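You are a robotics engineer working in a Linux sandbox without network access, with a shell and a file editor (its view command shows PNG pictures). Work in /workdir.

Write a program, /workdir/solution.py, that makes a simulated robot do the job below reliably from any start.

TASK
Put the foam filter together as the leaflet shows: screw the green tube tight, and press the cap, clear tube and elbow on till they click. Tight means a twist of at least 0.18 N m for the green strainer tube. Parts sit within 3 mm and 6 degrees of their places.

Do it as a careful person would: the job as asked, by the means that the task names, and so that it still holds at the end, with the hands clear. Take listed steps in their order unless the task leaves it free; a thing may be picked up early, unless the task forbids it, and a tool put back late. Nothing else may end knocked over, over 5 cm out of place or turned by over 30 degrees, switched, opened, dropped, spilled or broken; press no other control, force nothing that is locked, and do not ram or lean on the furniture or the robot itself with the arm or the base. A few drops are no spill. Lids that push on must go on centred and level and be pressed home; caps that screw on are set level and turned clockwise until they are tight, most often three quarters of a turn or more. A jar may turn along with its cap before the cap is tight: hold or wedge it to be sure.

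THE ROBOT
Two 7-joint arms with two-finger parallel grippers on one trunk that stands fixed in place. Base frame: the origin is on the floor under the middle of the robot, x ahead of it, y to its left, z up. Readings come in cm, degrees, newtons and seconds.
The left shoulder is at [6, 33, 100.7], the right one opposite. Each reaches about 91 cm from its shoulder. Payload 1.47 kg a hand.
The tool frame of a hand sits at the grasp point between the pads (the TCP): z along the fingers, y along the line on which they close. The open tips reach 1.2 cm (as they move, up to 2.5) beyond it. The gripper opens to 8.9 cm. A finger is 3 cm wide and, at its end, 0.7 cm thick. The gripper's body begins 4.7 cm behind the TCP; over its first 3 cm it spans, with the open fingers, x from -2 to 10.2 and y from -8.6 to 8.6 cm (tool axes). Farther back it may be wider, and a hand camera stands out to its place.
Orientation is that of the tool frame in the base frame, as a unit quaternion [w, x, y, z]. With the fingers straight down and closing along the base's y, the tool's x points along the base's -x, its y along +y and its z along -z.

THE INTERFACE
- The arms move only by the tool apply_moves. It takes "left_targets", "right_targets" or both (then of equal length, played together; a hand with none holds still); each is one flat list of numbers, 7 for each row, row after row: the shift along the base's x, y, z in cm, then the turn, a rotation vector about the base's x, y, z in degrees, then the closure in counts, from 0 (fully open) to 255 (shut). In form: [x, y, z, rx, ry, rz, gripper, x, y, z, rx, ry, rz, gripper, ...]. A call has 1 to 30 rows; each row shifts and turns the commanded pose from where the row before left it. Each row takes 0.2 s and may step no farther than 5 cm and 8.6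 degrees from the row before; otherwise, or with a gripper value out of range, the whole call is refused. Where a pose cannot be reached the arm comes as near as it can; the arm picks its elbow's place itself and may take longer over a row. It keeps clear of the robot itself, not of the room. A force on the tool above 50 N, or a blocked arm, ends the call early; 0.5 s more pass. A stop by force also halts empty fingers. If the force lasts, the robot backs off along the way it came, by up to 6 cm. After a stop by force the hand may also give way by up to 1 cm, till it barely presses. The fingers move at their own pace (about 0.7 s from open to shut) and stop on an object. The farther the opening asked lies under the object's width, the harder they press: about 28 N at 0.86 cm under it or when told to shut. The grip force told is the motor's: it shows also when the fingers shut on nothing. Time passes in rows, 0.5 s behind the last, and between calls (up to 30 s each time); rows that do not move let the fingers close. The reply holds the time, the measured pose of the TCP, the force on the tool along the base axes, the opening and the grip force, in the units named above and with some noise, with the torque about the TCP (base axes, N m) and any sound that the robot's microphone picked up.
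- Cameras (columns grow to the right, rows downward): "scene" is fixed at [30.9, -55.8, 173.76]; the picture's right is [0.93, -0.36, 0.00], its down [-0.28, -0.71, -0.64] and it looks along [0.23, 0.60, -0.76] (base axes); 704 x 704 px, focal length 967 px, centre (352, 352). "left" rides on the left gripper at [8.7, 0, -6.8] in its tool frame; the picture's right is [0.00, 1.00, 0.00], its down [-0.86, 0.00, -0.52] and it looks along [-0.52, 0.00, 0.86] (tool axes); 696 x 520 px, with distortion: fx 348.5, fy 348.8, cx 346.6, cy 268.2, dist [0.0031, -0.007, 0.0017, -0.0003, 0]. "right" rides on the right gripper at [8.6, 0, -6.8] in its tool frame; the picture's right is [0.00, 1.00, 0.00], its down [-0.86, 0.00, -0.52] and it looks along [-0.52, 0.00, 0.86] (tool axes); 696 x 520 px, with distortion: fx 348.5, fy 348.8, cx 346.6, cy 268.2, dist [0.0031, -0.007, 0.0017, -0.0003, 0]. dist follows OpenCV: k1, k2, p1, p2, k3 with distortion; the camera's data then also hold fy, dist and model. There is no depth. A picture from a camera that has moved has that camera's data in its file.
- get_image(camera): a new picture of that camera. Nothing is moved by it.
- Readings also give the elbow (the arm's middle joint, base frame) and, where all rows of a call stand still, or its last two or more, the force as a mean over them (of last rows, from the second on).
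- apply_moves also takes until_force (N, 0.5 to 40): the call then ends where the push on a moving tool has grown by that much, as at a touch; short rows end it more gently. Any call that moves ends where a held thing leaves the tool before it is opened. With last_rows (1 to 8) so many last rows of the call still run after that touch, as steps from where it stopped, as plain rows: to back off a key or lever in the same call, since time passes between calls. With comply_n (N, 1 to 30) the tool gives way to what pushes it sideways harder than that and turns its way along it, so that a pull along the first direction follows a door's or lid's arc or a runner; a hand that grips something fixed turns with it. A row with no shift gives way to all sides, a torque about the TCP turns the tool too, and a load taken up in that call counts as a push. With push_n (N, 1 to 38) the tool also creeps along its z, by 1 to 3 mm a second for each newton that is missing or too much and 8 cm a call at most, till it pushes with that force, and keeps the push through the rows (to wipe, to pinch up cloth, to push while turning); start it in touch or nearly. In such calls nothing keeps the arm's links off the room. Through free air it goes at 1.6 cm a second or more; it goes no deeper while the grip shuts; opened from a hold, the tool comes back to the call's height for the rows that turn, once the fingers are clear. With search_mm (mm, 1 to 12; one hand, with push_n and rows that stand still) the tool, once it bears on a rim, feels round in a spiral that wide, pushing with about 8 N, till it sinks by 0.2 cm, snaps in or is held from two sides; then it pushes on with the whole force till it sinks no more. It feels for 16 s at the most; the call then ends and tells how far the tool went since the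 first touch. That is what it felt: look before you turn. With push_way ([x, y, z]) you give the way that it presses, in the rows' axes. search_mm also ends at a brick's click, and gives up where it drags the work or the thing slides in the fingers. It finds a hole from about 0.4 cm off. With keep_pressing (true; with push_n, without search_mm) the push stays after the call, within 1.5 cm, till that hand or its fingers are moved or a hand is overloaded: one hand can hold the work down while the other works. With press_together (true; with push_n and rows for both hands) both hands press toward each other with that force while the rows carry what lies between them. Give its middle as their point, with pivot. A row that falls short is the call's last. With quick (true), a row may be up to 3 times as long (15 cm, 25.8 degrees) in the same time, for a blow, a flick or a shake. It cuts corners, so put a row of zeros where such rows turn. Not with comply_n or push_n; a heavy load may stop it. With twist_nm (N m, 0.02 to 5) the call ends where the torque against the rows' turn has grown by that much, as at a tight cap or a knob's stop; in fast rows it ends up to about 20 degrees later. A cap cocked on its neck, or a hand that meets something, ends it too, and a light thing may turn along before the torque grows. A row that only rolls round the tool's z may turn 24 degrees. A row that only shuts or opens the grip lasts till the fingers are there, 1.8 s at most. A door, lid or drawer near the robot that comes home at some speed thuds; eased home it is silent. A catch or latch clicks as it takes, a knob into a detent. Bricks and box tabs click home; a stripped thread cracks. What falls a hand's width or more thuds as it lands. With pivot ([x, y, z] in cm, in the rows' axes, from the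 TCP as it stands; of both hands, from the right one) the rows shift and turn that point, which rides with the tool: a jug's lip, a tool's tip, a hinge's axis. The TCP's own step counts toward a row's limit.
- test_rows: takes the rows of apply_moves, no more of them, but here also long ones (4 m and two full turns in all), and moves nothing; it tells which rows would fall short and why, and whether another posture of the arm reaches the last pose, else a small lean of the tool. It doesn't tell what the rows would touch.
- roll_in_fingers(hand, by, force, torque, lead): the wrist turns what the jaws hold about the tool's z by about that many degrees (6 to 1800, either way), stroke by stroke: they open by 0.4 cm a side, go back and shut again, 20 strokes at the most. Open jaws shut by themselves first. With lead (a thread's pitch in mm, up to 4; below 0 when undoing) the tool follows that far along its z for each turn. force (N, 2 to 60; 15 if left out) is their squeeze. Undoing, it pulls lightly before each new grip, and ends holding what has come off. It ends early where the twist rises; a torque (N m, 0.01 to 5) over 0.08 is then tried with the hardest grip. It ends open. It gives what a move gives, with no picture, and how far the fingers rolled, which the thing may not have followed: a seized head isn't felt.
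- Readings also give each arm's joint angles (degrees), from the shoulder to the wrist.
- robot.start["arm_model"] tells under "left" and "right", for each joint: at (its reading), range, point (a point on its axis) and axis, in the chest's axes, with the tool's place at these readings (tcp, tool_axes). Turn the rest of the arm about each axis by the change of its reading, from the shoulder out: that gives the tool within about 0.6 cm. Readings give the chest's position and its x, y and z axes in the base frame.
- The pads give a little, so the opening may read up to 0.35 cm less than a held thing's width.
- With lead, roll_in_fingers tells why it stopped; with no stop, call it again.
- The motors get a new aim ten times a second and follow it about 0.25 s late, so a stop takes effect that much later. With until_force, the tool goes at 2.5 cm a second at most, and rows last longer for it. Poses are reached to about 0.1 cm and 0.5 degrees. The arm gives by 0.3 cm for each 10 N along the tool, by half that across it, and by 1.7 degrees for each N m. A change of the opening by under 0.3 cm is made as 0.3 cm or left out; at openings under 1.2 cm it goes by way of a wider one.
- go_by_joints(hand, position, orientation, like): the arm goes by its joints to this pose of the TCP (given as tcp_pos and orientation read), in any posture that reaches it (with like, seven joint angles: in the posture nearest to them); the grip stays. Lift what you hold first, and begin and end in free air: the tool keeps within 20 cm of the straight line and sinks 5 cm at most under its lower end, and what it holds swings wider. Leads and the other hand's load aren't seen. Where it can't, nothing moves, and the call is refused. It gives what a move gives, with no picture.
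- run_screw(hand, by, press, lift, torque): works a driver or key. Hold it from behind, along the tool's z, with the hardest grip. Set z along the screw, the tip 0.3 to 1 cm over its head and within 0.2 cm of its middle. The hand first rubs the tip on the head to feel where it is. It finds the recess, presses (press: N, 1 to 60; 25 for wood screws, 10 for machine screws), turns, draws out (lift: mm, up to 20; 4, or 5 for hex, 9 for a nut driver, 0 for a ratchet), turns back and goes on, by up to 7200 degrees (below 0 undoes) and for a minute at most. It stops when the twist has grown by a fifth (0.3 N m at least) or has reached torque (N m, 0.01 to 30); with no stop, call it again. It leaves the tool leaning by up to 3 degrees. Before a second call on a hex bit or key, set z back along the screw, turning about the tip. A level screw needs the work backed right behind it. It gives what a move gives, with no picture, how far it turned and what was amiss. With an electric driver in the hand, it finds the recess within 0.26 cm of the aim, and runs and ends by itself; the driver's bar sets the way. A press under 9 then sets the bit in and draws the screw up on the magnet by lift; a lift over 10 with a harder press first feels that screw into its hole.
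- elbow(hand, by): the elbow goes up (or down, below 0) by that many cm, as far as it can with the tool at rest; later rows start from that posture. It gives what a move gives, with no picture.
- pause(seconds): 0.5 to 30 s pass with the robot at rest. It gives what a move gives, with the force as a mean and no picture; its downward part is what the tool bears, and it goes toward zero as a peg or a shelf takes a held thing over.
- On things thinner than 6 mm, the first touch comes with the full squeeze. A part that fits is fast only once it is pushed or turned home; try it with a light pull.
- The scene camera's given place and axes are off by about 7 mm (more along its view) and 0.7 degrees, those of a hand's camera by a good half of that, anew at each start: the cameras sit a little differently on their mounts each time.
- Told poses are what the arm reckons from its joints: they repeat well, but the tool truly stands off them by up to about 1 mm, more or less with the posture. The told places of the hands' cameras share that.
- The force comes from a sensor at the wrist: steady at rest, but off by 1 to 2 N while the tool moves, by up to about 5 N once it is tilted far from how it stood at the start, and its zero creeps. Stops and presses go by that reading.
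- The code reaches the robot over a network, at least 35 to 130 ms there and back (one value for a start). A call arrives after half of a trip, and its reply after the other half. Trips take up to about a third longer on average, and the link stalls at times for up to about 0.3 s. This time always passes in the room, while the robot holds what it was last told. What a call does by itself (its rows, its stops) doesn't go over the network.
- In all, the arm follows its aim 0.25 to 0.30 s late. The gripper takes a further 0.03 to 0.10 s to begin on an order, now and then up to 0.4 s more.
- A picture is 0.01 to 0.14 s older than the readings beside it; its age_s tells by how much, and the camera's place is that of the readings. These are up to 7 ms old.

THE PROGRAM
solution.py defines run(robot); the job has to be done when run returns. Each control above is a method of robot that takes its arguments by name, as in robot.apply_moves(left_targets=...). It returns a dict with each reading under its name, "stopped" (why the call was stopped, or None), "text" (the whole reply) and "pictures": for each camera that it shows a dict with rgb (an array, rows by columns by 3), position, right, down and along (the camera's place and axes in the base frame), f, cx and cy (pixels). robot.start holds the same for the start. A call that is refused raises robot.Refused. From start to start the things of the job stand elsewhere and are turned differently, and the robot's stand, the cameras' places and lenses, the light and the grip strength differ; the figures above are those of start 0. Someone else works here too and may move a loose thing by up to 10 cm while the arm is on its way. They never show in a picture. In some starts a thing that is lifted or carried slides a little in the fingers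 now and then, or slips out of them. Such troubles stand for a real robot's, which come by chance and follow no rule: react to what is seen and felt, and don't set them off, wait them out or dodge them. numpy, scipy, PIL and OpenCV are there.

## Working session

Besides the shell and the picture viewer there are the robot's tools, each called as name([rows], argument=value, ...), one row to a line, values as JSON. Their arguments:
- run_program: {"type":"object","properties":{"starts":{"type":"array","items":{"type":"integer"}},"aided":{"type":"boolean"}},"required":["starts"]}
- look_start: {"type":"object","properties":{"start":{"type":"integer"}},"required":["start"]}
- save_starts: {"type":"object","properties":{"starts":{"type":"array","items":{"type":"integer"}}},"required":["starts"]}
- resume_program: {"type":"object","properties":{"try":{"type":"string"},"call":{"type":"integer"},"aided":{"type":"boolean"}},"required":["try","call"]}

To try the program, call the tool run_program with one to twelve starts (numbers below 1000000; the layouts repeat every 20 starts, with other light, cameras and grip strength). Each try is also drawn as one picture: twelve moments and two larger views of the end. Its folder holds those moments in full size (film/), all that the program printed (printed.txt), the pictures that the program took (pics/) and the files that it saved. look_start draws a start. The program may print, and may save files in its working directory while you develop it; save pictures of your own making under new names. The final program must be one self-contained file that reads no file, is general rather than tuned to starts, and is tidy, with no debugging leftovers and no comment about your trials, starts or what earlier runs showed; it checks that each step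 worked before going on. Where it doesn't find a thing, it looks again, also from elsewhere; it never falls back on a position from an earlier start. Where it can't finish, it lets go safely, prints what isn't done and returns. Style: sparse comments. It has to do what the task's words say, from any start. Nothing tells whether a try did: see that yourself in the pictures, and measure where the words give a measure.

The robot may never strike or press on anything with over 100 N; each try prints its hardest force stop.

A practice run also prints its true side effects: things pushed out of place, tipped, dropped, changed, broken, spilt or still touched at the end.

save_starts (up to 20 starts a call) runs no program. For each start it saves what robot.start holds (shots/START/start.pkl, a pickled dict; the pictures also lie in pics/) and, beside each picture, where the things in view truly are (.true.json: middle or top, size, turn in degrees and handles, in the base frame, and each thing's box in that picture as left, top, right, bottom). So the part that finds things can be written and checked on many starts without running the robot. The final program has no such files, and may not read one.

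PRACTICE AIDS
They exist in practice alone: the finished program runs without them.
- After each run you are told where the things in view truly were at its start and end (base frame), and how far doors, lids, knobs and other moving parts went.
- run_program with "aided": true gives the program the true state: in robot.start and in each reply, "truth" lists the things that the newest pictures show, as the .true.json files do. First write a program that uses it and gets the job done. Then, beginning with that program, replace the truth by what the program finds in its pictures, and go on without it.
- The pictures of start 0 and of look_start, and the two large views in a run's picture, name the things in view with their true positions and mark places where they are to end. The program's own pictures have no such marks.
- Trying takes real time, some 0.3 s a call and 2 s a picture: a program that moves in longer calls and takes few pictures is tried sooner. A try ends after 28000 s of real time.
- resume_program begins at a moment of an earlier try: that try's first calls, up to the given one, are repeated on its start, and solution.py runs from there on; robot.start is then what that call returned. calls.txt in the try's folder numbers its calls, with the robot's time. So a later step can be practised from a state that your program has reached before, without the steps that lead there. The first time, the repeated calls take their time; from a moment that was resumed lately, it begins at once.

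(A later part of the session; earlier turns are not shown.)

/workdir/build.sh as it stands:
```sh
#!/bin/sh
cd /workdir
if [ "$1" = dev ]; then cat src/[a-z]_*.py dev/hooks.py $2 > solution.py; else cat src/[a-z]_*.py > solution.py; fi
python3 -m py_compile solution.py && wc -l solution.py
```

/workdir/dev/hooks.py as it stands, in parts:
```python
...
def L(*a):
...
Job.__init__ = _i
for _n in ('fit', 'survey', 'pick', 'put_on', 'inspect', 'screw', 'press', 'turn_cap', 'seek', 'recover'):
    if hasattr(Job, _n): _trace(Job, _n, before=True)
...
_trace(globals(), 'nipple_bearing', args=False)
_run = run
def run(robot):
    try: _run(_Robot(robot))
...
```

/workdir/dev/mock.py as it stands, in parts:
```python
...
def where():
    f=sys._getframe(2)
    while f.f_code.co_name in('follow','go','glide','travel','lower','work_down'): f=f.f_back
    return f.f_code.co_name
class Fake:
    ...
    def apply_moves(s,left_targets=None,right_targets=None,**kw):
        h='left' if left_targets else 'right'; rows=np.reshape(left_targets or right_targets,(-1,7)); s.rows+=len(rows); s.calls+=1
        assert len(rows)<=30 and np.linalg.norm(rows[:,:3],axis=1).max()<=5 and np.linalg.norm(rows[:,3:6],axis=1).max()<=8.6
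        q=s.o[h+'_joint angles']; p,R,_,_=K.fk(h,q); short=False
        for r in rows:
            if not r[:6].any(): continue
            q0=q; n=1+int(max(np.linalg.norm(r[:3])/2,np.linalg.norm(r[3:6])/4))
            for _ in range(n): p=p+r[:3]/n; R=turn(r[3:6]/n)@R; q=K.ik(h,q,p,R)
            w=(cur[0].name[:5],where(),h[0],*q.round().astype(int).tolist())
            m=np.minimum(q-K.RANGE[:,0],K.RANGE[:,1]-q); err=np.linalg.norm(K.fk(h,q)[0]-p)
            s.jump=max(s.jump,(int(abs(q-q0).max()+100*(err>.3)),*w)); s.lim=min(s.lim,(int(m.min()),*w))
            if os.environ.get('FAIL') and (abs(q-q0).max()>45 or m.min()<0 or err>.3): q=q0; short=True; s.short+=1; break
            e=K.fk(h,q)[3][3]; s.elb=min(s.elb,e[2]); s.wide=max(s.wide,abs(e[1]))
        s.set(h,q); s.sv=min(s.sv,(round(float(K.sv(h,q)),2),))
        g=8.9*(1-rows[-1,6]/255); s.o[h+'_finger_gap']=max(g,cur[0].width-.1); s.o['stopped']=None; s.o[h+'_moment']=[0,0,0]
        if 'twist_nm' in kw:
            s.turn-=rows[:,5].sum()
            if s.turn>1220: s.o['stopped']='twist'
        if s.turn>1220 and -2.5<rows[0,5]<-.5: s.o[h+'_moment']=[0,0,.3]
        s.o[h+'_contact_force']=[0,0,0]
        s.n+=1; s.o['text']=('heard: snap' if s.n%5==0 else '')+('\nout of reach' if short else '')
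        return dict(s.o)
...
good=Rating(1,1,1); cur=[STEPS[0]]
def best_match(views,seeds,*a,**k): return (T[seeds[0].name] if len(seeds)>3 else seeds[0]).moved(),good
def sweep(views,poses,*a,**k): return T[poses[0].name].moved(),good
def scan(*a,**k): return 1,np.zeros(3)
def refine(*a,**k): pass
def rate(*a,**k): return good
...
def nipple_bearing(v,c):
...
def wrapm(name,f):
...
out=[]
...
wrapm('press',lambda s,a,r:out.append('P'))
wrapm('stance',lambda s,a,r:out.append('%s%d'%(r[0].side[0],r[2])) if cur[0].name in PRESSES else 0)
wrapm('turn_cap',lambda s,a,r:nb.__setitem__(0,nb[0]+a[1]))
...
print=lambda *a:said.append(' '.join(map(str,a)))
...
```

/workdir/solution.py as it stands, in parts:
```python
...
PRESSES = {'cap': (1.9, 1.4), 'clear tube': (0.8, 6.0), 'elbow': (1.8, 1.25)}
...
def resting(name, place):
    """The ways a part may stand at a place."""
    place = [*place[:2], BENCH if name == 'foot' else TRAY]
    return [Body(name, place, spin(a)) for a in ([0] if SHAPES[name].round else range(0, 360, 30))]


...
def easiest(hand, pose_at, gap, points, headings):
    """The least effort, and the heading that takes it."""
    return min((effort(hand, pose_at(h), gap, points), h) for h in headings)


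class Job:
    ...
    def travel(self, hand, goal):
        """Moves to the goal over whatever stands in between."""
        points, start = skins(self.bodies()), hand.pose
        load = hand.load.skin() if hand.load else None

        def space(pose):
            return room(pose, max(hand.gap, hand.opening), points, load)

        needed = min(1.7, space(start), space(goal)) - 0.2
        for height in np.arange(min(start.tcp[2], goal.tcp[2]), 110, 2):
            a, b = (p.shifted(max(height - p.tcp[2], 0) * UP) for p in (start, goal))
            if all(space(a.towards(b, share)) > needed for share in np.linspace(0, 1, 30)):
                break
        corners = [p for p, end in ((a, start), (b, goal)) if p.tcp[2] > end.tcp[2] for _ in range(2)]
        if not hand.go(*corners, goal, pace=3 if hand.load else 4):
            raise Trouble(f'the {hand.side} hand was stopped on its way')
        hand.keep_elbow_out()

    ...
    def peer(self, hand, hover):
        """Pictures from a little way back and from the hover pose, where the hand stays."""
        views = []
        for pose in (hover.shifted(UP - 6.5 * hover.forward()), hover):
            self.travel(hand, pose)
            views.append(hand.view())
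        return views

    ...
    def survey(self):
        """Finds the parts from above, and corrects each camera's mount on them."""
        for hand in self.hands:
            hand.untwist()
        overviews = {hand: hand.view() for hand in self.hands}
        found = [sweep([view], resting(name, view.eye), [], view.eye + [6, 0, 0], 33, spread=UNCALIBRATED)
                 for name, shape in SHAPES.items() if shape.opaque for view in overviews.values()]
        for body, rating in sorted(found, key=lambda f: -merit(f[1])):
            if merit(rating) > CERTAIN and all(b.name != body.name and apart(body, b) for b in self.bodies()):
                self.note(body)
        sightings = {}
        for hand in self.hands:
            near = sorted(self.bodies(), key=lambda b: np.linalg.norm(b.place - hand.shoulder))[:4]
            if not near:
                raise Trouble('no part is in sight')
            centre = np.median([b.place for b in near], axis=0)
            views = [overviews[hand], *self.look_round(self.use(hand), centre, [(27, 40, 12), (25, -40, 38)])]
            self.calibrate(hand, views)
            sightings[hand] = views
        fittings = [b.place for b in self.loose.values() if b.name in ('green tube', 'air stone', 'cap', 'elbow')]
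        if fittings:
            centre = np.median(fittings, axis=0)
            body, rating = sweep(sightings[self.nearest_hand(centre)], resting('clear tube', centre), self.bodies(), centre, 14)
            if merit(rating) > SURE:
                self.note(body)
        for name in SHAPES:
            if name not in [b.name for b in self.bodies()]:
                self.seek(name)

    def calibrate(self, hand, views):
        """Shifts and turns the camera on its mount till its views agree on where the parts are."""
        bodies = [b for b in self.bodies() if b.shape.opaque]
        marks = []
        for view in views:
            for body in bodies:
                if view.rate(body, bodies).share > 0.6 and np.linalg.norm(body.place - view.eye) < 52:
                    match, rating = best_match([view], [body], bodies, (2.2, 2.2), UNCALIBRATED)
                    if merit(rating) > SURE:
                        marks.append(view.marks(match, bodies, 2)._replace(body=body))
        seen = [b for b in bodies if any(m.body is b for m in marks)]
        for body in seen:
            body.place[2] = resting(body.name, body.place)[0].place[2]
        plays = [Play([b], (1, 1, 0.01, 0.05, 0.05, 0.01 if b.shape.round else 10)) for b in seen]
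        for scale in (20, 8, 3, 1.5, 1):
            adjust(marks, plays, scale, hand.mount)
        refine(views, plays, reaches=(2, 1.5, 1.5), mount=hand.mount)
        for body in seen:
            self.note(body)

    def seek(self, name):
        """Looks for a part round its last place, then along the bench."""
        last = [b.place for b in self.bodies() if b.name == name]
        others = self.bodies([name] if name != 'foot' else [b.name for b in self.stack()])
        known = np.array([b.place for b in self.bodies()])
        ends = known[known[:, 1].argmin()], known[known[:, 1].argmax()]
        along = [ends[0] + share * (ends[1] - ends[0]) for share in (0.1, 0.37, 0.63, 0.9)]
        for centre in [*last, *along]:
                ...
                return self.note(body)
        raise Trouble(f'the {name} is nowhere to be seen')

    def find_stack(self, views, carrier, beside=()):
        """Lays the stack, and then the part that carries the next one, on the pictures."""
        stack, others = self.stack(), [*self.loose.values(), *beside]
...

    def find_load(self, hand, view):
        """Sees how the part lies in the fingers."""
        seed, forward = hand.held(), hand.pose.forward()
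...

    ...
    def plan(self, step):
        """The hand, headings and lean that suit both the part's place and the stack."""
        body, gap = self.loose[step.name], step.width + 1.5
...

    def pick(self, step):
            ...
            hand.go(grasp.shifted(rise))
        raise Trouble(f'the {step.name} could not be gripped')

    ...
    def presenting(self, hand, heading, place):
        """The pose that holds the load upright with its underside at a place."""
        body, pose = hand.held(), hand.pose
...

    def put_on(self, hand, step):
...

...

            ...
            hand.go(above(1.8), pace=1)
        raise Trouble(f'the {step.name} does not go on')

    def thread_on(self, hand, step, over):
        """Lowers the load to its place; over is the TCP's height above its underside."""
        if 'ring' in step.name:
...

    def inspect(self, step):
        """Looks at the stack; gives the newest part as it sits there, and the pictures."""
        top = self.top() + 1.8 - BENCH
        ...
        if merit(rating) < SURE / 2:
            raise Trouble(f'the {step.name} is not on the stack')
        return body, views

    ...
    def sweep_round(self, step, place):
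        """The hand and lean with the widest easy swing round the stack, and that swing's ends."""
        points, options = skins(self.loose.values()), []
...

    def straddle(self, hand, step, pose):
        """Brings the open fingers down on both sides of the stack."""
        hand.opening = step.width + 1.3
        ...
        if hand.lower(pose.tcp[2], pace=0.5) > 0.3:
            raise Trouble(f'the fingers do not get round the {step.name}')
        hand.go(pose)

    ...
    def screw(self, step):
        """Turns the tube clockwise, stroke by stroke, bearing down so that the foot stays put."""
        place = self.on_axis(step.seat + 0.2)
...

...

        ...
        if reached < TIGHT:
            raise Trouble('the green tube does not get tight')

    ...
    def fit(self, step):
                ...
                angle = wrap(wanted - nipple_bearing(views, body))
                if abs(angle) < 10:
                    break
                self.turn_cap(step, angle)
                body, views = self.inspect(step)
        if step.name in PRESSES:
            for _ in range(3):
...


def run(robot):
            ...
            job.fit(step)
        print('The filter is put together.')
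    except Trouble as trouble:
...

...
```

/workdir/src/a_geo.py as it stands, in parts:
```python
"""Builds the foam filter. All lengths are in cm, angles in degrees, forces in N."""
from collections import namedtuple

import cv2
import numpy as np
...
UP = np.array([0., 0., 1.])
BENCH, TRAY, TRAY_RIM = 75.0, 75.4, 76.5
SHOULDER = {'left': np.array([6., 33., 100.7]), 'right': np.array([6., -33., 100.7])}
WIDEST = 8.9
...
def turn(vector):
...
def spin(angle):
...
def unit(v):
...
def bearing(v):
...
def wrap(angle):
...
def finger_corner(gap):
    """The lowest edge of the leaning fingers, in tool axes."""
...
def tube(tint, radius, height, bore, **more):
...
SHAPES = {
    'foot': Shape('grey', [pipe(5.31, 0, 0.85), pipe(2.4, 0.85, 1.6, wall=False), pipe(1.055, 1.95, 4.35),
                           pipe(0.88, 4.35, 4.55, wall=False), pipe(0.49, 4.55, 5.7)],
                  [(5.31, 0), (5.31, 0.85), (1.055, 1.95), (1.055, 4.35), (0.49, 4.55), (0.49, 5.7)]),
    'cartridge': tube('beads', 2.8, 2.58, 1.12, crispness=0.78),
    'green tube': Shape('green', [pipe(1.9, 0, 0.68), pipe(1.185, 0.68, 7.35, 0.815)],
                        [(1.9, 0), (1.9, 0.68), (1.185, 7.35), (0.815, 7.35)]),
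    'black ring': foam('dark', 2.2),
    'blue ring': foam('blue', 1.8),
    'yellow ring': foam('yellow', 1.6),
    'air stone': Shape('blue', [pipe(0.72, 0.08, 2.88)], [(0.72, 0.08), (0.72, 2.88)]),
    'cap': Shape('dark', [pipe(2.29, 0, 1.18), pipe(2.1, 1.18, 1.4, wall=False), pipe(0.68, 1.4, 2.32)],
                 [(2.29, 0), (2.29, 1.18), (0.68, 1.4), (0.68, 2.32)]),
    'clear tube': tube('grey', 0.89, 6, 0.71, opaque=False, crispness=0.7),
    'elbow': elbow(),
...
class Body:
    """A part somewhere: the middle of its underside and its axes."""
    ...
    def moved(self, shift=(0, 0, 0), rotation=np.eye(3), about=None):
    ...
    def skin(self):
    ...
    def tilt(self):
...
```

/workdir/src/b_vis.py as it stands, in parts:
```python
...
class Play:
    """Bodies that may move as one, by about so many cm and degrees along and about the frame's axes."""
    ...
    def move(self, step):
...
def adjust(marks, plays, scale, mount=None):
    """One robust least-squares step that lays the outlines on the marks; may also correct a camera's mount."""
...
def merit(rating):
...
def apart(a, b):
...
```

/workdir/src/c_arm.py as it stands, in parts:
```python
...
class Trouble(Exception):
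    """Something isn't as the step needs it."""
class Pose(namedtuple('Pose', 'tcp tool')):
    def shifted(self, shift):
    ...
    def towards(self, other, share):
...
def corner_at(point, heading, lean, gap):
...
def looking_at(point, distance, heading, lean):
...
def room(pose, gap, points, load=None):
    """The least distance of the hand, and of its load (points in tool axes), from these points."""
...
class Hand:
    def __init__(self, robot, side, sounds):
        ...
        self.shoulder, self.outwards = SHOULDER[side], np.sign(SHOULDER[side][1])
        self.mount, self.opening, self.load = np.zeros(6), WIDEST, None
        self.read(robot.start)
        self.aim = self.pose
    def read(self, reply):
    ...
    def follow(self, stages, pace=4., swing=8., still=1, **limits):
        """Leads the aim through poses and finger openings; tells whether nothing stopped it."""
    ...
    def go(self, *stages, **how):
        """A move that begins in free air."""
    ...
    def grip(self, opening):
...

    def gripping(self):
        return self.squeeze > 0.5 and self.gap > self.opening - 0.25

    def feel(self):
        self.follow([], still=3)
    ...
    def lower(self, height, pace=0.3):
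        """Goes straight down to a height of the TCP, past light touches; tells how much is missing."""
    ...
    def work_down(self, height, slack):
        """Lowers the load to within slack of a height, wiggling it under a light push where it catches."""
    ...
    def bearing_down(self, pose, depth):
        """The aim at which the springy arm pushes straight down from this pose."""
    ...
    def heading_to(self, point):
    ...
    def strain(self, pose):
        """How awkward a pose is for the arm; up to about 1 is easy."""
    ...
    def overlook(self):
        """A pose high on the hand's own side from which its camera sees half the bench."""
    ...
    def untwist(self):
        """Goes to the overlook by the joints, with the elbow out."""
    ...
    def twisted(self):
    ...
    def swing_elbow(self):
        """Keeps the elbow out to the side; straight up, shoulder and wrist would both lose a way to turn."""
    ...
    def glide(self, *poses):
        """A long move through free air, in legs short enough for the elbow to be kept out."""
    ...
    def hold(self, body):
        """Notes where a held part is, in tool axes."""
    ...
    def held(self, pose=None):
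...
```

```bash
cd /workdir && python3 - <<'E'
s=open('src/c_arm.py').read()
a='''    def gripping(self):
        return self.squeeze > 0.5 and self.gap > self.opening - 0.25

'''
assert a in s; s=s.replace(a,'')
s=s.replace("self.mount, self.opening, self.load = np.zeros(6), WIDEST, None\n","self.mount, self.opening = np.zeros(6), WIDEST\n        self.load = self.taken_at = None\n")
open('src/c_arm.py','w').write(s)
s=open('src/a_geo.py').read()
s=s.replace("from collections import namedtuple\n","from collections import namedtuple\nfrom contextlib import suppress\n")
open('src/a_geo.py','w').write(s)
E
cat > src/d_job.py <<'E'


# ---------------------------------------------------------------- the job

# hold: height of the grip on the part; release, seat: its underside over the bench when let go and when home;
# press: the fingers' opening, and the height on the part, at which their edges push it down.
Step = namedtuple('Step', 'name width hold squeeze carrier release seat press')
STEPS = [
    Step('cartridge', 5.5, 0.4, 0.3, 'foot', 2.0, 2.0, (3.4, 2.58)),
    Step('green tube', 2.37, 3.2, 1.0, 'foot', 5.05, 4.6, None),
    Step('black ring', 5.53, 0.3, 0.33, 'green tube', 5.6, 5.4, (3.4, 2.2)),
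    Step('blue ring', 5.53, 0.3, 0.33, 'green tube', 7.8, 7.6, (3.4, 1.8)),
    Step('yellow ring', 5.53, 0.3, 0.33, 'green tube', 9.6, 9.4, (3.4, 1.6)),
    Step('air stone', 1.44, 1.6, 0.35, 'green tube', 10.9, 8.2, (0.4, 3.8)),
    Step('cap', 4.55, 0.3, 0.5, 'green tube', 11.2, 11.1, (1.9, 1.4)),
    Step('clear tube', 1.79, 2.5, 0.8, 'cap', 12.6, 12.5, (0.8, 6.0)),
    Step('elbow', 2.37, 0.3, 0.9, 'clear tube', 17.5, 17.4, (1.8, 1.25)),
]
MEDIA = ('cartridge', 'black ring', 'blue ring', 'yellow ring')
CLICKING = ('cap', 'clear tube', 'elbow')
LEANS = (40, 30, 20, 10, 50)
SKEWS = np.arange(-70, 71, 10)
ON_A_TOP = (1, 1, 0.3, 0.05, 0.05, 10)
UNCALIBRATED = (1, 1, 0.5, 0.05, 0.05, 10)
SURE, CERTAIN = 0.3, 0.44
TIGHT = 0.25


def gripping(step, place, heading, lean):
    pose = corner_at(place + step.hold * UP, heading, lean, step.width)
    return pose.shifted(-max(1 - lean / 40, 0) * pose.forward())


def resting(name, place):
    """The ways a part may stand at a place."""
    place = [*place[:2], BENCH if name == 'foot' else TRAY]
    return [Body(name, place, spin(a)) for a in ([0] if SHAPES[name].round else range(0, 360, 30))]


def skins(bodies):
    return np.vstack([np.empty((0, 3))] + [b.skin() for b in bodies])


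def across(a, b):
    return np.linalg.norm(np.subtract(a[:2], b[:2]))


def effort(hand, pose, gap, points):
    return hand.strain(pose) + 4 * max(1.5 - room(pose, gap, points), 0) ** 2


def easiest(hand, pose_at, gap, points, headings):
    """The least effort, and the heading that takes it."""
    return min((effort(hand, pose_at(h), gap, points), h) for h in headings)


class Job:
    def __init__(self, robot):
        self.sounds = []
        self.hands = [Hand(robot, side, self.sounds) for side in SHOULDER]
        self.loose, self.last_seen, self.seated = {}, {}, []
        self.axis = self.spout = None

    # ------------------------------------------------------------ what is where

    def on_axis(self, height):
        return np.array([*self.axis[:2], BENCH + height])

    def stack(self):
        if self.axis is None:
            return []
        heights = [('foot', 0)] + [(s.name, s.seat) for s in self.seated]
        return [Body(name, self.on_axis(height), spin(self.spout or 0)) for name, height in heights]

    def top(self):
        return skins(self.stack())[:, 2].max(initial=BENCH)

    def bodies(self, but=None):
        return [b for b in [*self.stack(), *self.loose.values()] if b.name != but]

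    def note(self, body):
        self.last_seen[body.name] = body.place
        if body.name == 'foot':
            self.axis = body.place
        else:
            self.loose[body.name] = body

    def tray_of(self, name):
        """The middle of the loose parts that are laid out with this one, if any is known."""
        mates = [b.place for b in self.loose.values() if name != 'foot' and (b.name in MEDIA) == (name in MEDIA)]
        return [np.median(mates, axis=0)] if mates else []

    def clicked(self):
        heard = ' '.join(self.sounds)
        return heard.rfind('snap') > heard.rfind('pop')

    # ------------------------------------------------------------ getting about

    def travel(self, hand, goal):
        """Moves to the goal over whatever stands in between."""
        points, start = skins(self.bodies()), hand.pose
        load = hand.load.skin() if hand.load else None

        def space(pose):
            return room(pose, max(hand.gap, hand.opening), points, load)

        needed = min(1.7, space(start), space(goal)) - 0.2
        for height in np.arange(min(start.tcp[2], goal.tcp[2], 108), 110, 2):
            a, b = (p.shifted(max(height - p.tcp[2], 0) * UP) for p in (start, goal))
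            if all(space(a.towards(b, share)) > needed for share in np.linspace(0, 1, 30)):
                break
        hand.glide(*[p for p, end in ((a, start), (b, goal)) if p.tcp[2] > end.tcp[2]], goal)

    def park(self, hand):
        if np.linalg.norm(hand.pose.tcp - hand.overlook().tcp) > 1:
            self.travel(hand, hand.overlook())
        if hand.twisted():
            hand.untwist()

    def use(self, hand):
        for other in self.hands:
            if other is not hand or (hand.twisted() and not hand.load):
                self.park(other)
        return hand

    def peer(self, hand, hover):
        """Pictures from a little way back and from the hover pose, where the hand stays."""
        views = []
        for pose in (hover.shifted(UP - 6.5 * hover.forward()), hover):
            self.travel(hand, pose)
            views.append(hand.view())
        return views

    def look_round(self, hand, point, sights):
        views, points = [], skins(self.bodies())
        hand.opening = WIDEST
        for distance, skew, lean in sights:
            pose = looking_at(point, distance, hand.heading_to(point) + skew * hand.outwards, lean)
            while room(pose, WIDEST, points) < 3:
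                pose = pose.shifted(UP)
            self.travel(hand, pose)
            views.append(hand.view())
        return views

    def nearest_hand(self, point):
        return min(self.hands, key=lambda h: across(h.shoulder, point))

    def stance(self, pose_at, gap, heading=None):
        """The easiest hand and pose for work at the stack."""
        points, options = skins(self.loose.values()), []
        for hand in self.hands:
            away = 0.5 * (across(hand.pose.tcp, self.axis) > 12)
            headings = hand.heading_to(self.axis) + SKEWS if heading is None else [heading]
            for rank, lean in enumerate(LEANS):
                cost, best = easiest(hand, lambda h: pose_at(h, lean), gap, points, headings)
                options.append((cost + away + 0.2 * rank, hand, pose_at(best, lean)))
        _, hand, pose = min(options, key=lambda o: o[0])
        return self.use(hand), pose

    # ------------------------------------------------------------ finding

    def survey(self):
        """Finds the parts from above, and corrects each camera's mount on them."""
        for hand in self.hands:
            hand.untwist()
        overviews = {hand: hand.view() for hand in self.hands}
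        found = [sweep([view], resting(name, view.eye), [], view.eye + [6, 0, 0], 33, spread=UNCALIBRATED)
                 for name, shape in SHAPES.items() if shape.opaque for view in overviews.values()]
        for body, rating in sorted(found, key=lambda f: -merit(f[1])):
            if merit(rating) > CERTAIN and all(b.name != body.name and apart(body, b) for b in self.bodies()):
                self.note(body)
        sightings = {}
        for hand in self.hands:
            near = sorted((b.place for b in self.bodies()), key=lambda p: across(p, hand.shoulder))[:4]
            centre = np.median(near or [[*hand.overlook().tcp[:2], TRAY]], axis=0)
            sightings[hand] = [overviews[hand], *self.look_round(self.use(hand), centre, [(27, 40, 12), (25, -40, 38)])]
            self.calibrate(hand, sightings[hand])
        for name in SHAPES:
            if name not in self.last_seen:
                if not any(self.spot(name, sightings[self.nearest_hand(c)], c) for c in self.tray_of(name)):
                    self.seek(name)

    def calibrate(self, hand, views):
        """Shifts and turns the camera on its mount till its views agree on where the parts are."""
        bodies = [b for b in self.bodies() if b.shape.opaque]
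        marks = []
        for view in views:
            for body in bodies:
                if view.rate(body, bodies).share > 0.6 and np.linalg.norm(body.place - view.eye) < 52:
                    match, rating = best_match([view], [body], bodies, (2.2, 2.2), UNCALIBRATED)
                    if merit(rating) > SURE:
                        marks.append(view.marks(match, bodies, 2)._replace(body=body))
        seen = [b for b in bodies if any(m.body is b for m in marks)]
        for body in seen:
            body.place[2] = resting(body.name, body.place)[0].place[2]
        plays = [Play([b], (1, 1, 0.01, 0.05, 0.05, 0.01 if b.shape.round else 10)) for b in seen]
        for scale in (20, 8, 3, 1.5, 1):
            adjust(marks, plays, scale, hand.mount)
        refine(views, plays, reaches=(2, 1.5, 1.5), mount=hand.mount)
        for body in seen:
            self.note(body)

    def spot(self, name, views, centre):
        """Looks for a part round a place in these pictures."""
        others = list(self.loose.values()) if name == 'foot' else self.bodies(name)
        body, rating = sweep(views, resting(name, centre), others, centre, 16, spread=ON_A_TOP)
        if merit(rating) > CERTAIN:
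            self.note(body)
        return merit(rating) > CERTAIN

    def seek(self, name):
        """Looks for a part where it last was, then on its tray, then all over the bench."""
        self.loose.pop(name, None)
        likely = ([self.last_seen[name]] if name in self.last_seen else []) + self.tray_of(name)
        within_reach = [(x, y) for x in (48, 68) for y in (-33, -11, 11, 33)]
        within_reach.sort(key=lambda p: across(p, likely[0] if likely else (60, 0)))
        for place in likely + within_reach:
            centre = np.array([*place[:2], TRAY])
            hand = self.use(self.nearest_hand(centre))
            if self.spot(name, self.look_round(hand, centre, [(30, 30, 20), (29, -30, 40)]), centre):
                return
        raise Trouble(f'the {name} is nowhere to be seen')

    def find_stack(self, views, carrier, beside=()):
        """Lays the stack, and then the part that carries the next one, on the pictures."""
        stack, others = self.stack(), [*self.loose.values(), *beside]
        play = Play(stack, (1, 1, 0.01, 0.05, 0.05, 0.01))
        play.move(np.concatenate([scan(views, stack, others, (1.5, 1.5))[1], np.zeros(3)]))
        refine(views, [play], others)
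        if merit(rate(views, stack[0], [*stack, *others])) < SURE:
            return False
        body = next(b for b in stack if b.name == carrier)
        refine(views, [Play([body], (0.05, 0.05, 0.01, 0.05, 0.05, 0.01))], [*stack, *others], (2, 1.5))
        self.axis = body.place
        return True

    def find_load(self, hand, view):
        """Sees how the part lies in the fingers."""
        seed, forward = hand.held(), hand.pose.forward()
        frame = np.column_stack([forward, np.cross(UP, forward), UP])
        spread = (0.3, 0.1, 0.01, 0.01, 0.01, 0.01)
        body, rating = best_match([view], [seed], [], (0.6, 0.1), spread, frame, frame.T[:2])
        if merit(rating) < SURE and hand.squeeze < 5:
            hand.load, self.last_seen[seed.name] = None, seed.place
            if across(seed.place, self.axis) < 2:
                self.seated.append(STEPS[len(self.seated)])
            raise Trouble(f'the {seed.name} has left the fingers')
        if merit(rating) > SURE / 2:
            hand.hold(body)

    # ------------------------------------------------------------ picking up and putting on

    def plan(self, step):
        """The hand, headings and lean that suit both the part's place and the stack."""
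        body, gap = self.loose[step.name], step.width + 1.5
        around = skins(self.bodies(step.name))
        beside = skins(b for b in self.loose.values() if b is not body)
        seat, options = self.on_axis(step.release), []
        for hand in self.hands:
            froms = hand.heading_to(body.place) + SKEWS if body.shape.round else [body.heading()]
            tos = hand.heading_to(seat) + SKEWS if body.shape.round or self.spout is None else [self.spout]
            for rank, lean in enumerate(LEANS):
                taking, heading = easiest(hand, lambda h: gripping(step, body.place, h, lean), gap, around, froms)
                putting, last = easiest(hand, lambda h: gripping(step, seat, h, lean), gap, beside, tos)
                options.append((taking + putting + 0.2 * rank, hand, heading, lean, last))
        return min(options, key=lambda o: o[0])[1:]

    def pick(self, step):
        for _ in range(5):
            if step.name not in self.loose:
                self.seek(step.name)
            body = self.loose[step.name]
            hand, heading, lean, _ = self.plan(step)
            self.use(hand).opening = step.width + 2.2
            rise = (body.shape.height - step.hold + 1.8) * UP
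            views = self.peer(hand, gripping(step, body.place, heading, lean).shifted(rise))
            found, rating = best_match(views, resting(step.name, body.place), self.bodies(), (2, 2), ON_A_TOP)
            if merit(rating) < CERTAIN:
                del self.loose[step.name]
                continue
            self.note(found)
            askew = 0 if found.shape.round else wrap(found.heading() - heading)
            if across(found.place, body.place) > 1.2 or abs(askew) > 12:
                continue
            grasp = gripping(step, found.place, heading + askew, lean)
            hand.opening = step.width + 1.5
            hand.go(grasp.shifted(rise))
            if hand.lower(grasp.tcp[2], pace=0.5) < 0.3:
                hand.go(grasp)
                hand.grip(step.width - step.squeeze)
                if hand.squeeze > 0.35 and abs(hand.gap - step.width) < 0.6:
                    return self.lift(hand, found)
                hand.grip(step.width + 1.5)
            hand.go(grasp.shifted(rise))
        raise Trouble(f'the {step.name} could not be gripped')

    def lift(self, hand, body):
        del self.loose[body.name]
        if 'ring' in body.name:
            squash = np.diag([1, (hand.gap + 0.05) / (2 * body.shape.radius), 1])
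            body = Body(body.name, body.place, spin(bearing(hand.pose.forward())), squash)
        hand.hold(body)
        hand.taken_at = hand.pose
        hand.follow([hand.aim.shifted(3.2 * UP)], pace=0.8)
        self.find_load(hand, hand.view())
        return hand

    def put_back(self, hand):
        self.travel(hand, hand.taken_at.shifted(3.2 * UP))
        hand.lower(hand.taken_at.tcp[2], pace=0.5)
        hand.grip(hand.gap + 1.6)
        body, hand.load = hand.held(), None
        self.note(Body(body.name, body.place, body.axes))
        hand.go(hand.pose.shifted((body.shape.height + 1.8) * UP), pace=2)

    def presenting(self, hand, heading, place):
        """The pose that holds the load upright with its underside at a place."""
        body, pose = hand.held(), hand.pose
        if body.tilt() > 2:
            pose = pose.turned(turn(body.tilt() * unit(np.cross(body.axes[:, 2], UP))), body.place)
        pose = pose.turned(spin(heading - bearing(pose.forward())), body.place)
        return pose.shifted(place - body.place)

    def put_on(self, hand, step):
        headings = hand.heading_to(self.axis) + SKEWS if hand.load.shape.round else [self.spout]
        _, heading = easiest(hand, lambda h: self.presenting(hand, h, self.on_axis(step.release)),
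                             step.width + 1.5, skins(self.loose.values()), headings)

        def above(gap):
            return self.presenting(hand, heading, self.on_axis(self.top() - BENCH + gap))

        for _ in range(3):
            hover = above(1.8)
            self.travel(hand, hover.shifted(UP - 6.5 * hover.forward()))
            view = hand.view()
            self.find_load(hand, view)
            if not self.find_stack([view], step.carrier, [hand.held()]):
                self.put_back(hand)
                self.seek('foot')
                raise Trouble('the foot was not where it had been')
            self.travel(hand, above(1.8))
            self.find_load(hand, hand.view())
            hand.go(above(0.8))
            hand.go(above(0.7))
            if self.thread_on(hand, step, hand.pose.tcp[2] - hand.held().place[2]):
                hand.load = None
                self.seated.append(step)
                return self.withdraw(hand, step.width + 1.3)
            hand.go(above(1.8), pace=1)
        raise Trouble(f'the {step.name} does not go on')

    def thread_on(self, hand, step, over):
        """Lowers the load to its place; over is the TCP's height above its underside."""
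        if 'ring' in step.name:
            if not hand.work_down(self.top() - 1.1 + over, 0.5):
                return False
            # The tube pushes the ring round again; a tight grip would now clamp it.
            hand.grip(step.width)
            hand.lower(BENCH + step.release - 0.2 + over, pace=0.5)
            return True
        return hand.work_down(BENCH + step.release - 0.2 + over, 0.6)

    def inspect(self, step):
        """Looks at the stack; gives the newest part as it sits there, and the pictures."""
        point, heading = self.on_axis(self.top() + 1.8 - BENCH), None
        for _ in range(2):
            hand, pose = self.stance(lambda h, lean: corner_at(point, h, lean, WIDEST), WIDEST, heading)
            hand.opening = WIDEST
            views = self.peer(hand, pose)
            if not self.find_stack(views, step.carrier):
                self.seek('foot')
                raise Trouble('the foot was not where it had been')
            seed = self.stack()[-1]
            spread = (0.2, 0.2, 0.4, 3, 3, 0.01 if seed.shape.round else 10)
            seeds = [seed.moved(z * UP) for z in np.arange(0, self.top() - seed.place[2], 1.5)]
            for group in (seeds[:1], seeds):
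                body, rating = best_match(views, group, self.bodies(), (0.3, 0.8), spread, ways=[pose.forward(), UP])
                if merit(rating) > (SURE if step.name == 'air stone' else CERTAIN):
                    return body, views
            heading = bearing(pose.forward()) - np.copysign(35, hand.askew(pose))
        self.last_seen[self.seated.pop().name] = self.axis
        raise Trouble(f'the {step.name} is not on the stack')

    # ------------------------------------------------------------ making fast

    def sweep_round(self, step, place):
        """The hand and lean with the widest easy swing round the stack, and that swing's ends."""
        points, options = skins(self.loose.values()), []
        for hand in self.hands:
            away = 0.2 * (across(hand.pose.tcp, place) > 12)
            headings = hand.heading_to(place) + np.arange(-50, 51, 10)
            for rank, lean in enumerate(LEANS[:3]):
                costs = [effort(hand, gripping(step, place, h, lean), step.width + 1.3, points) for h in headings]
                for low in range(len(headings)):
                    for high in range(low + 2, len(headings)):
                        cost = max(costs[low:high + 1]) + 20 / (high - low) + 0.2 * rank + away
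                        options.append((cost, hand, lean, headings[low], headings[high]))
        _, hand, lean, low, high = min(options, key=lambda o: o[0])
        return self.use(hand), lean, low, high

    def clear_of_stack(self, pose, opening, extra=0.):
        """The pose, raised till the fingers are over the stack."""
        corner = pose.tcp + pose.tool @ finger_corner(opening)
        return pose.shifted(max(self.top() + extra + 1.8 - corner[2], 0) * UP)

    def straddle(self, hand, step, pose):
        """Brings the open fingers down on both sides of the stack."""
        hand.opening = step.width + 1.3
        self.travel(hand, self.clear_of_stack(pose, hand.opening))
        if hand.lower(pose.tcp[2], pace=0.5) > 0.3:
            raise Trouble(f'the fingers do not get round the {step.name}')
        hand.go(pose)

    def withdraw(self, hand, opening):
        hand.grip(opening)
        hand.go(self.clear_of_stack(hand.pose, opening), pace=2)

    def screw(self, step):
        """Turns the tube clockwise, stroke by stroke, bearing down so that the foot stays put."""
        # Just over the flange the fingers cannot slide down the tube.
        step, place = step._replace(hold=0.9), self.on_axis(step.release)
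        hand, lean, low, high = self.sweep_round(step, place)
        shut, wide = step.width - step.squeeze, step.width + 1.3

        def facing():
            return high + wrap(bearing(hand.pose.forward()) - high)

        def arc(last, depth):
            headings = np.linspace(facing(), last, int(abs(last - facing()) / 7.9) + 2)[1:]
            return [hand.bearing_down(gripping(step, place, h, lean), depth) for h in headings]

        def open_and_face(heading):
            hand.follow([*arc(facing(), 0), wide, *arc(heading, 0)], still=0)
            hand.swing_elbow()

        def bear(push):
            """Grips and pushes down with about that force; tells the depth that takes."""
            depth = 0.05 * push
            hand.follow([shut, *arc(facing(), depth)], pace=0.5)
            for _ in range(4):
                missing = push - (hand.force[2] - unloaded)
                if missing < 0.1 * push:
                    break
                depth += 0.06 * missing
                hand.follow(arc(facing(), depth), pace=0.5)
            return depth

        def twist():
            return hand.moment[2] + np.cross(hand.pose.tcp - place, hand.force)[2] / 100

        def is_tight():
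            """Whether two of a few small turns under a firm push meet the full twist."""
            open_and_face(facing())
            depth, start = bear(19), facing()
            idle, met = np.mean([twist() for _ in range(4) if hand.follow([])] or [np.inf]), 0
            for heading in start - np.arange(1, 9):
                hand.follow(arc(heading, depth), still=0)
                met += twist() - idle > TIGHT
                if met == 2:
                    return True
            return False

        self.straddle(hand, step, gripping(step, place, high, lean))
        unloaded = hand.feel()[2]
        running, turned, tight = bear(11), 0, False
        while not tight and turned < 2200:
            start = facing()
            ran_free = hand.follow(arc(low, running), still=0, twist_nm=0.15)
            turned += max(start - facing(), 20)
            tight = (turned > 1400 or not ran_free) and is_tight()
            if not tight:
                open_and_face(high if facing() < low + 20 else facing())
                hand.follow([shut, *arc(facing(), running)], still=0)
        hand.follow(arc(facing(), 0), still=0)
        self.withdraw(hand, wide)
        if not tight:
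            raise Trouble('the green tube does not get tight')

    def turn_cap(self, step, angle):
        place = self.on_axis(step.release)
        hand, lean, low, high = self.sweep_round(step, place)
        strokes = int(abs(angle) / (high - low)) + 1
        first, last = (low + high) / 2 + np.array([-0.5, 0.5]) * angle / strokes
        arc = [gripping(step, place, h, lean) for h in np.linspace(first, last, int(abs(last - first) / 7.9) + 2)]
        self.straddle(hand, step, arc[0])
        hand.follow([step.width - step.squeeze, *arc])
        for _ in range(strokes - 1):
            hand.follow([step.width + 1.3, *arc[::-1], step.width - step.squeeze, *arc])
        self.withdraw(hand, step.width + 1.3)

    def press(self, step, too_high):
        """Pushes the part straight down with the fingers' edges; one that clicks, harder and harder till it does."""
        opening, height = step.press
        point = self.on_axis(step.seat + height + 0.35)
        facing, wide = (self.spout, step.width + 1.3) if step.name == 'elbow' else (None, opening)
        hand, pose = self.stance(lambda h, lean: corner_at(point, h, lean, opening), opening, facing)
        hand.opening = wide
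        self.travel(hand, self.clear_of_stack(pose, wide, max(too_high, 0)))
        hand.follow([hand.aim], still=2)
        hand.lower(pose.tcp[2], pace=0.5)
        hand.grip(opening)
        idle, limit = hand.feel(), 40 if step.name in CLICKING else 2
        pose, depth, push = hand.aim, 0, np.zeros(3)
        while not self.clicked() and push[2] < limit and depth < 5.5 and pose.tcp[2] > hand.pose.tcp[2] - 1.5:
            if push[2] < 2:
                pose = pose.shifted(-0.25 * UP)
                depth += 0.01
            else:
                depth += 0.5
            pose = pose.shifted(push * [1, 1, 0] / 30 * (abs(push[:2]).max() > 1))
            if not hand.follow([hand.bearing_down(pose, depth)], still=3):
                break
            push = hand.force - idle
        # Fingers that spring up while still shut would pull the part off again.
        hand.follow([hand.bearing_down(hand.pose, 0.25)], pace=0.7)
        hand.grip(wide)
        self.withdraw(hand, wide)

    # ------------------------------------------------------------ the steps

    def fit(self, step):
        if step not in self.seated:
            self.sounds.clear()
            self.put_on(self.pick(step), step)
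        body, views = self.inspect(step)
        if step.name == 'green tube':
            self.screw(step)
            body, views = self.inspect(step)
        # The spout is to stand over the cap's nipple, so the nipple goes where the hand can bring the spout.
        for _ in range(2 if step.name == 'cap' and not self.clicked() else 0):
            angle = wrap(self.plan(STEPS[-1])[-1] - nipple_bearing(views, body))
            if abs(angle) > 10:
                self.turn_cap(step, angle)
                body, views = self.inspect(step)
        for tries_left in (2, 1, 0):
            too_high = body.place[2] - BENCH - step.seat
            low_enough = too_high < (1.4 if step.name == 'air stone' else 0.3)
            if low_enough and (step.name not in CLICKING or self.clicked()):
                break
            if not tries_left or not step.press:
                raise Trouble(f'the {step.name} is not home')
            self.press(step, too_high)
            body, views = self.inspect(step)
        if step.name == 'cap':
            self.spout = nipple_bearing(views, body)

    def stand_back(self):
        """Lets go of the stack, puts back whatever is held and takes both hands out of the way."""
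        for hand in self.hands:
            if hand.load:
                with suppress(Trouble):
                    self.find_load(hand, hand.view())
            elif hand.squeeze > 0.35:
                hand.grip(hand.gap + 1.3)
            with suppress(Trouble):
                hand.go(self.clear_of_stack(hand.pose, hand.gap, 4), pace=2)
            if hand.load:
                self.put_back(hand)
            self.park(hand)

    def insist(self, action, *arguments):
        for _ in range(3):
            try:
                return action(*arguments)
            except Trouble as trouble:
                print(f'Trying again: {trouble}.')
                self.stand_back()
        action(*arguments)


def run(robot):
    job, to_do = Job(robot), list(STEPS)
    try:
        job.insist(job.survey)
        while to_do:
            job.insist(job.fit, to_do[0])
            del to_do[0]
        print('The filter is put together.')
    except Trouble as trouble:
        print(f'Giving up: {trouble}. Not done:', ', '.join(step.name for step in to_do))
    try:
        job.stand_back()
    except Trouble as trouble:
        print(f'The hands are not parked: {trouble}.')
E
python3 - <<'E'
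import re
s=open('/workdir/dev/mock.py').read()
s=s.replace("s.o[h+'_finger_gap']=max(g,cur[0].width-.1);","s.o[h+'_finger_gap']=max(g,cur[0].width-.1); s.o[h+'_finger_force']=20*(g<cur[0].width-.1);")
s=s.replace("""wrapm('stance',lambda s,a,r:out.append('%s%d'%(r[0].side[0],r[2])) if cur[0].name in PRESSES else 0)""","""wrapm('stance',lambda s,a,r:out.append('%s%d'%(r[0].side[0],bearing(r[1].forward()))) if cur[0].name in CLICKING else 0)""")
s=s.replace("s.o[h+'_contact_force']=[0,0,0]","s.o[h+'_contact_force']=[0,0,20*(g<1.5 and where()=='bear')]")
s=s.replace("('heard: snap' if s.n%5==0 else '')","('heard: snap' if s.n%7==0 and where()=='press' else '')")
s=s.replace("while f.f_code.co_name in('follow',","while f.f_code.co_name in('call','follow',")
s=s.replace("(T[seeds[0].name] if len(seeds)>3 else seeds[0])","(T[seeds[0].name] if len(seeds)>11 else seeds[0])")
open('/workdir/dev/mock.py','w').write(s)
s=open('/workdir/dev/hooks.py').read()
s=s.replace("'seek', 'recover')","'seek', 'stand_back', 'put_back')")
s=s.replace("_run = run\n","_print = print\ndef print(*a, **k):\n    _print(*a, **k)\n    if 'file' not in k: L('SAID', *a)\n_run = run\n")
open('/workdir/dev/hooks.py','w').write(s)
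E
time python3 dev/mock.py $(seq 0 39); V=2 python3 dev/mock.py 3
```

```text
home [-92, 67, 126, 128, -69, 82, 47] jumps [18, 18, 18, 17, 17, 17, 17, 17, 17, 17] lims [9, 13, 13, 14, 14, 15, 15, 15, 16, 16] sv [0.26, 0.29, 0.3, 0.3, 0.3, 0.31] resets 2.0102249999999997 elbow z 98 y 63 time 554.3
3 (18, 'green', 'screw', 'l', -69, 67, 76, 132, -88, 25, 9) (16, 'elbow', 'peer', 'r', -90, 64, 108, 164, -98, 65, 87) 0.31 2.019 0 100 62 590 79 [-92, 67, 126, 128, -69, 82, 47] | cartr l11/40/-19 | green l-39/40/-19 Sl40:-69..30 | black l0/20/-19 | blue  l14/20/-19 | yello l0/40/-19 | air s r21/40/44 | cap r20/40/44 l-19 r0/30/44 Sl40:-69..30 l-19 r0/30/44 l-19 P l-19 | clear r12/40/44 l-19 l-19 P l-19 | elbow r0/30/-315 l-19 l44 P l-19 The filter is put together. 
home [-92, 67, 126, 128, -69, 82, 47] jumps [18] lims [16] sv [0.31] resets 2.019 elbow z 100 y 62 time 590.0
real	0m46.770s
user	1m32.514s
sys	0m0.167s
```

```bash
cd /workdir && python3 - <<'E'
def sub(path, pairs):
    s=open(path).read()
    for a,b in pairs:
        assert s.count(a)==1,(path,s.count(a),a)
        s=s.replace(a,b)
    open(path,'w').write(s)
sub('src/d_job.py',[
("        hand.follow([hand.aim], still=2)\n",""),
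("        hand.grip(wide)\n        self.withdraw(hand, wide)\n","        self.withdraw(hand, wide)\n"),
("""            if abs(angle) > 10:
                self.turn_cap(step, angle)
                body, views = self.inspect(step)
""","""            if abs(angle) < 10:
                break
            self.turn_cap(step, angle)
            body, views = self.inspect(step)
"""),
])
E
python3 dev/mock.py 1 2 && ./build.sh dev
```

```text
home [-92, 67, 126, 128, -69, 82, 47] jumps [17, 14] lims [17, 26] sv [0.32, 0.37] resets 2.005 elbow z 100 y 63 time 525.0
1391 solution.py
```

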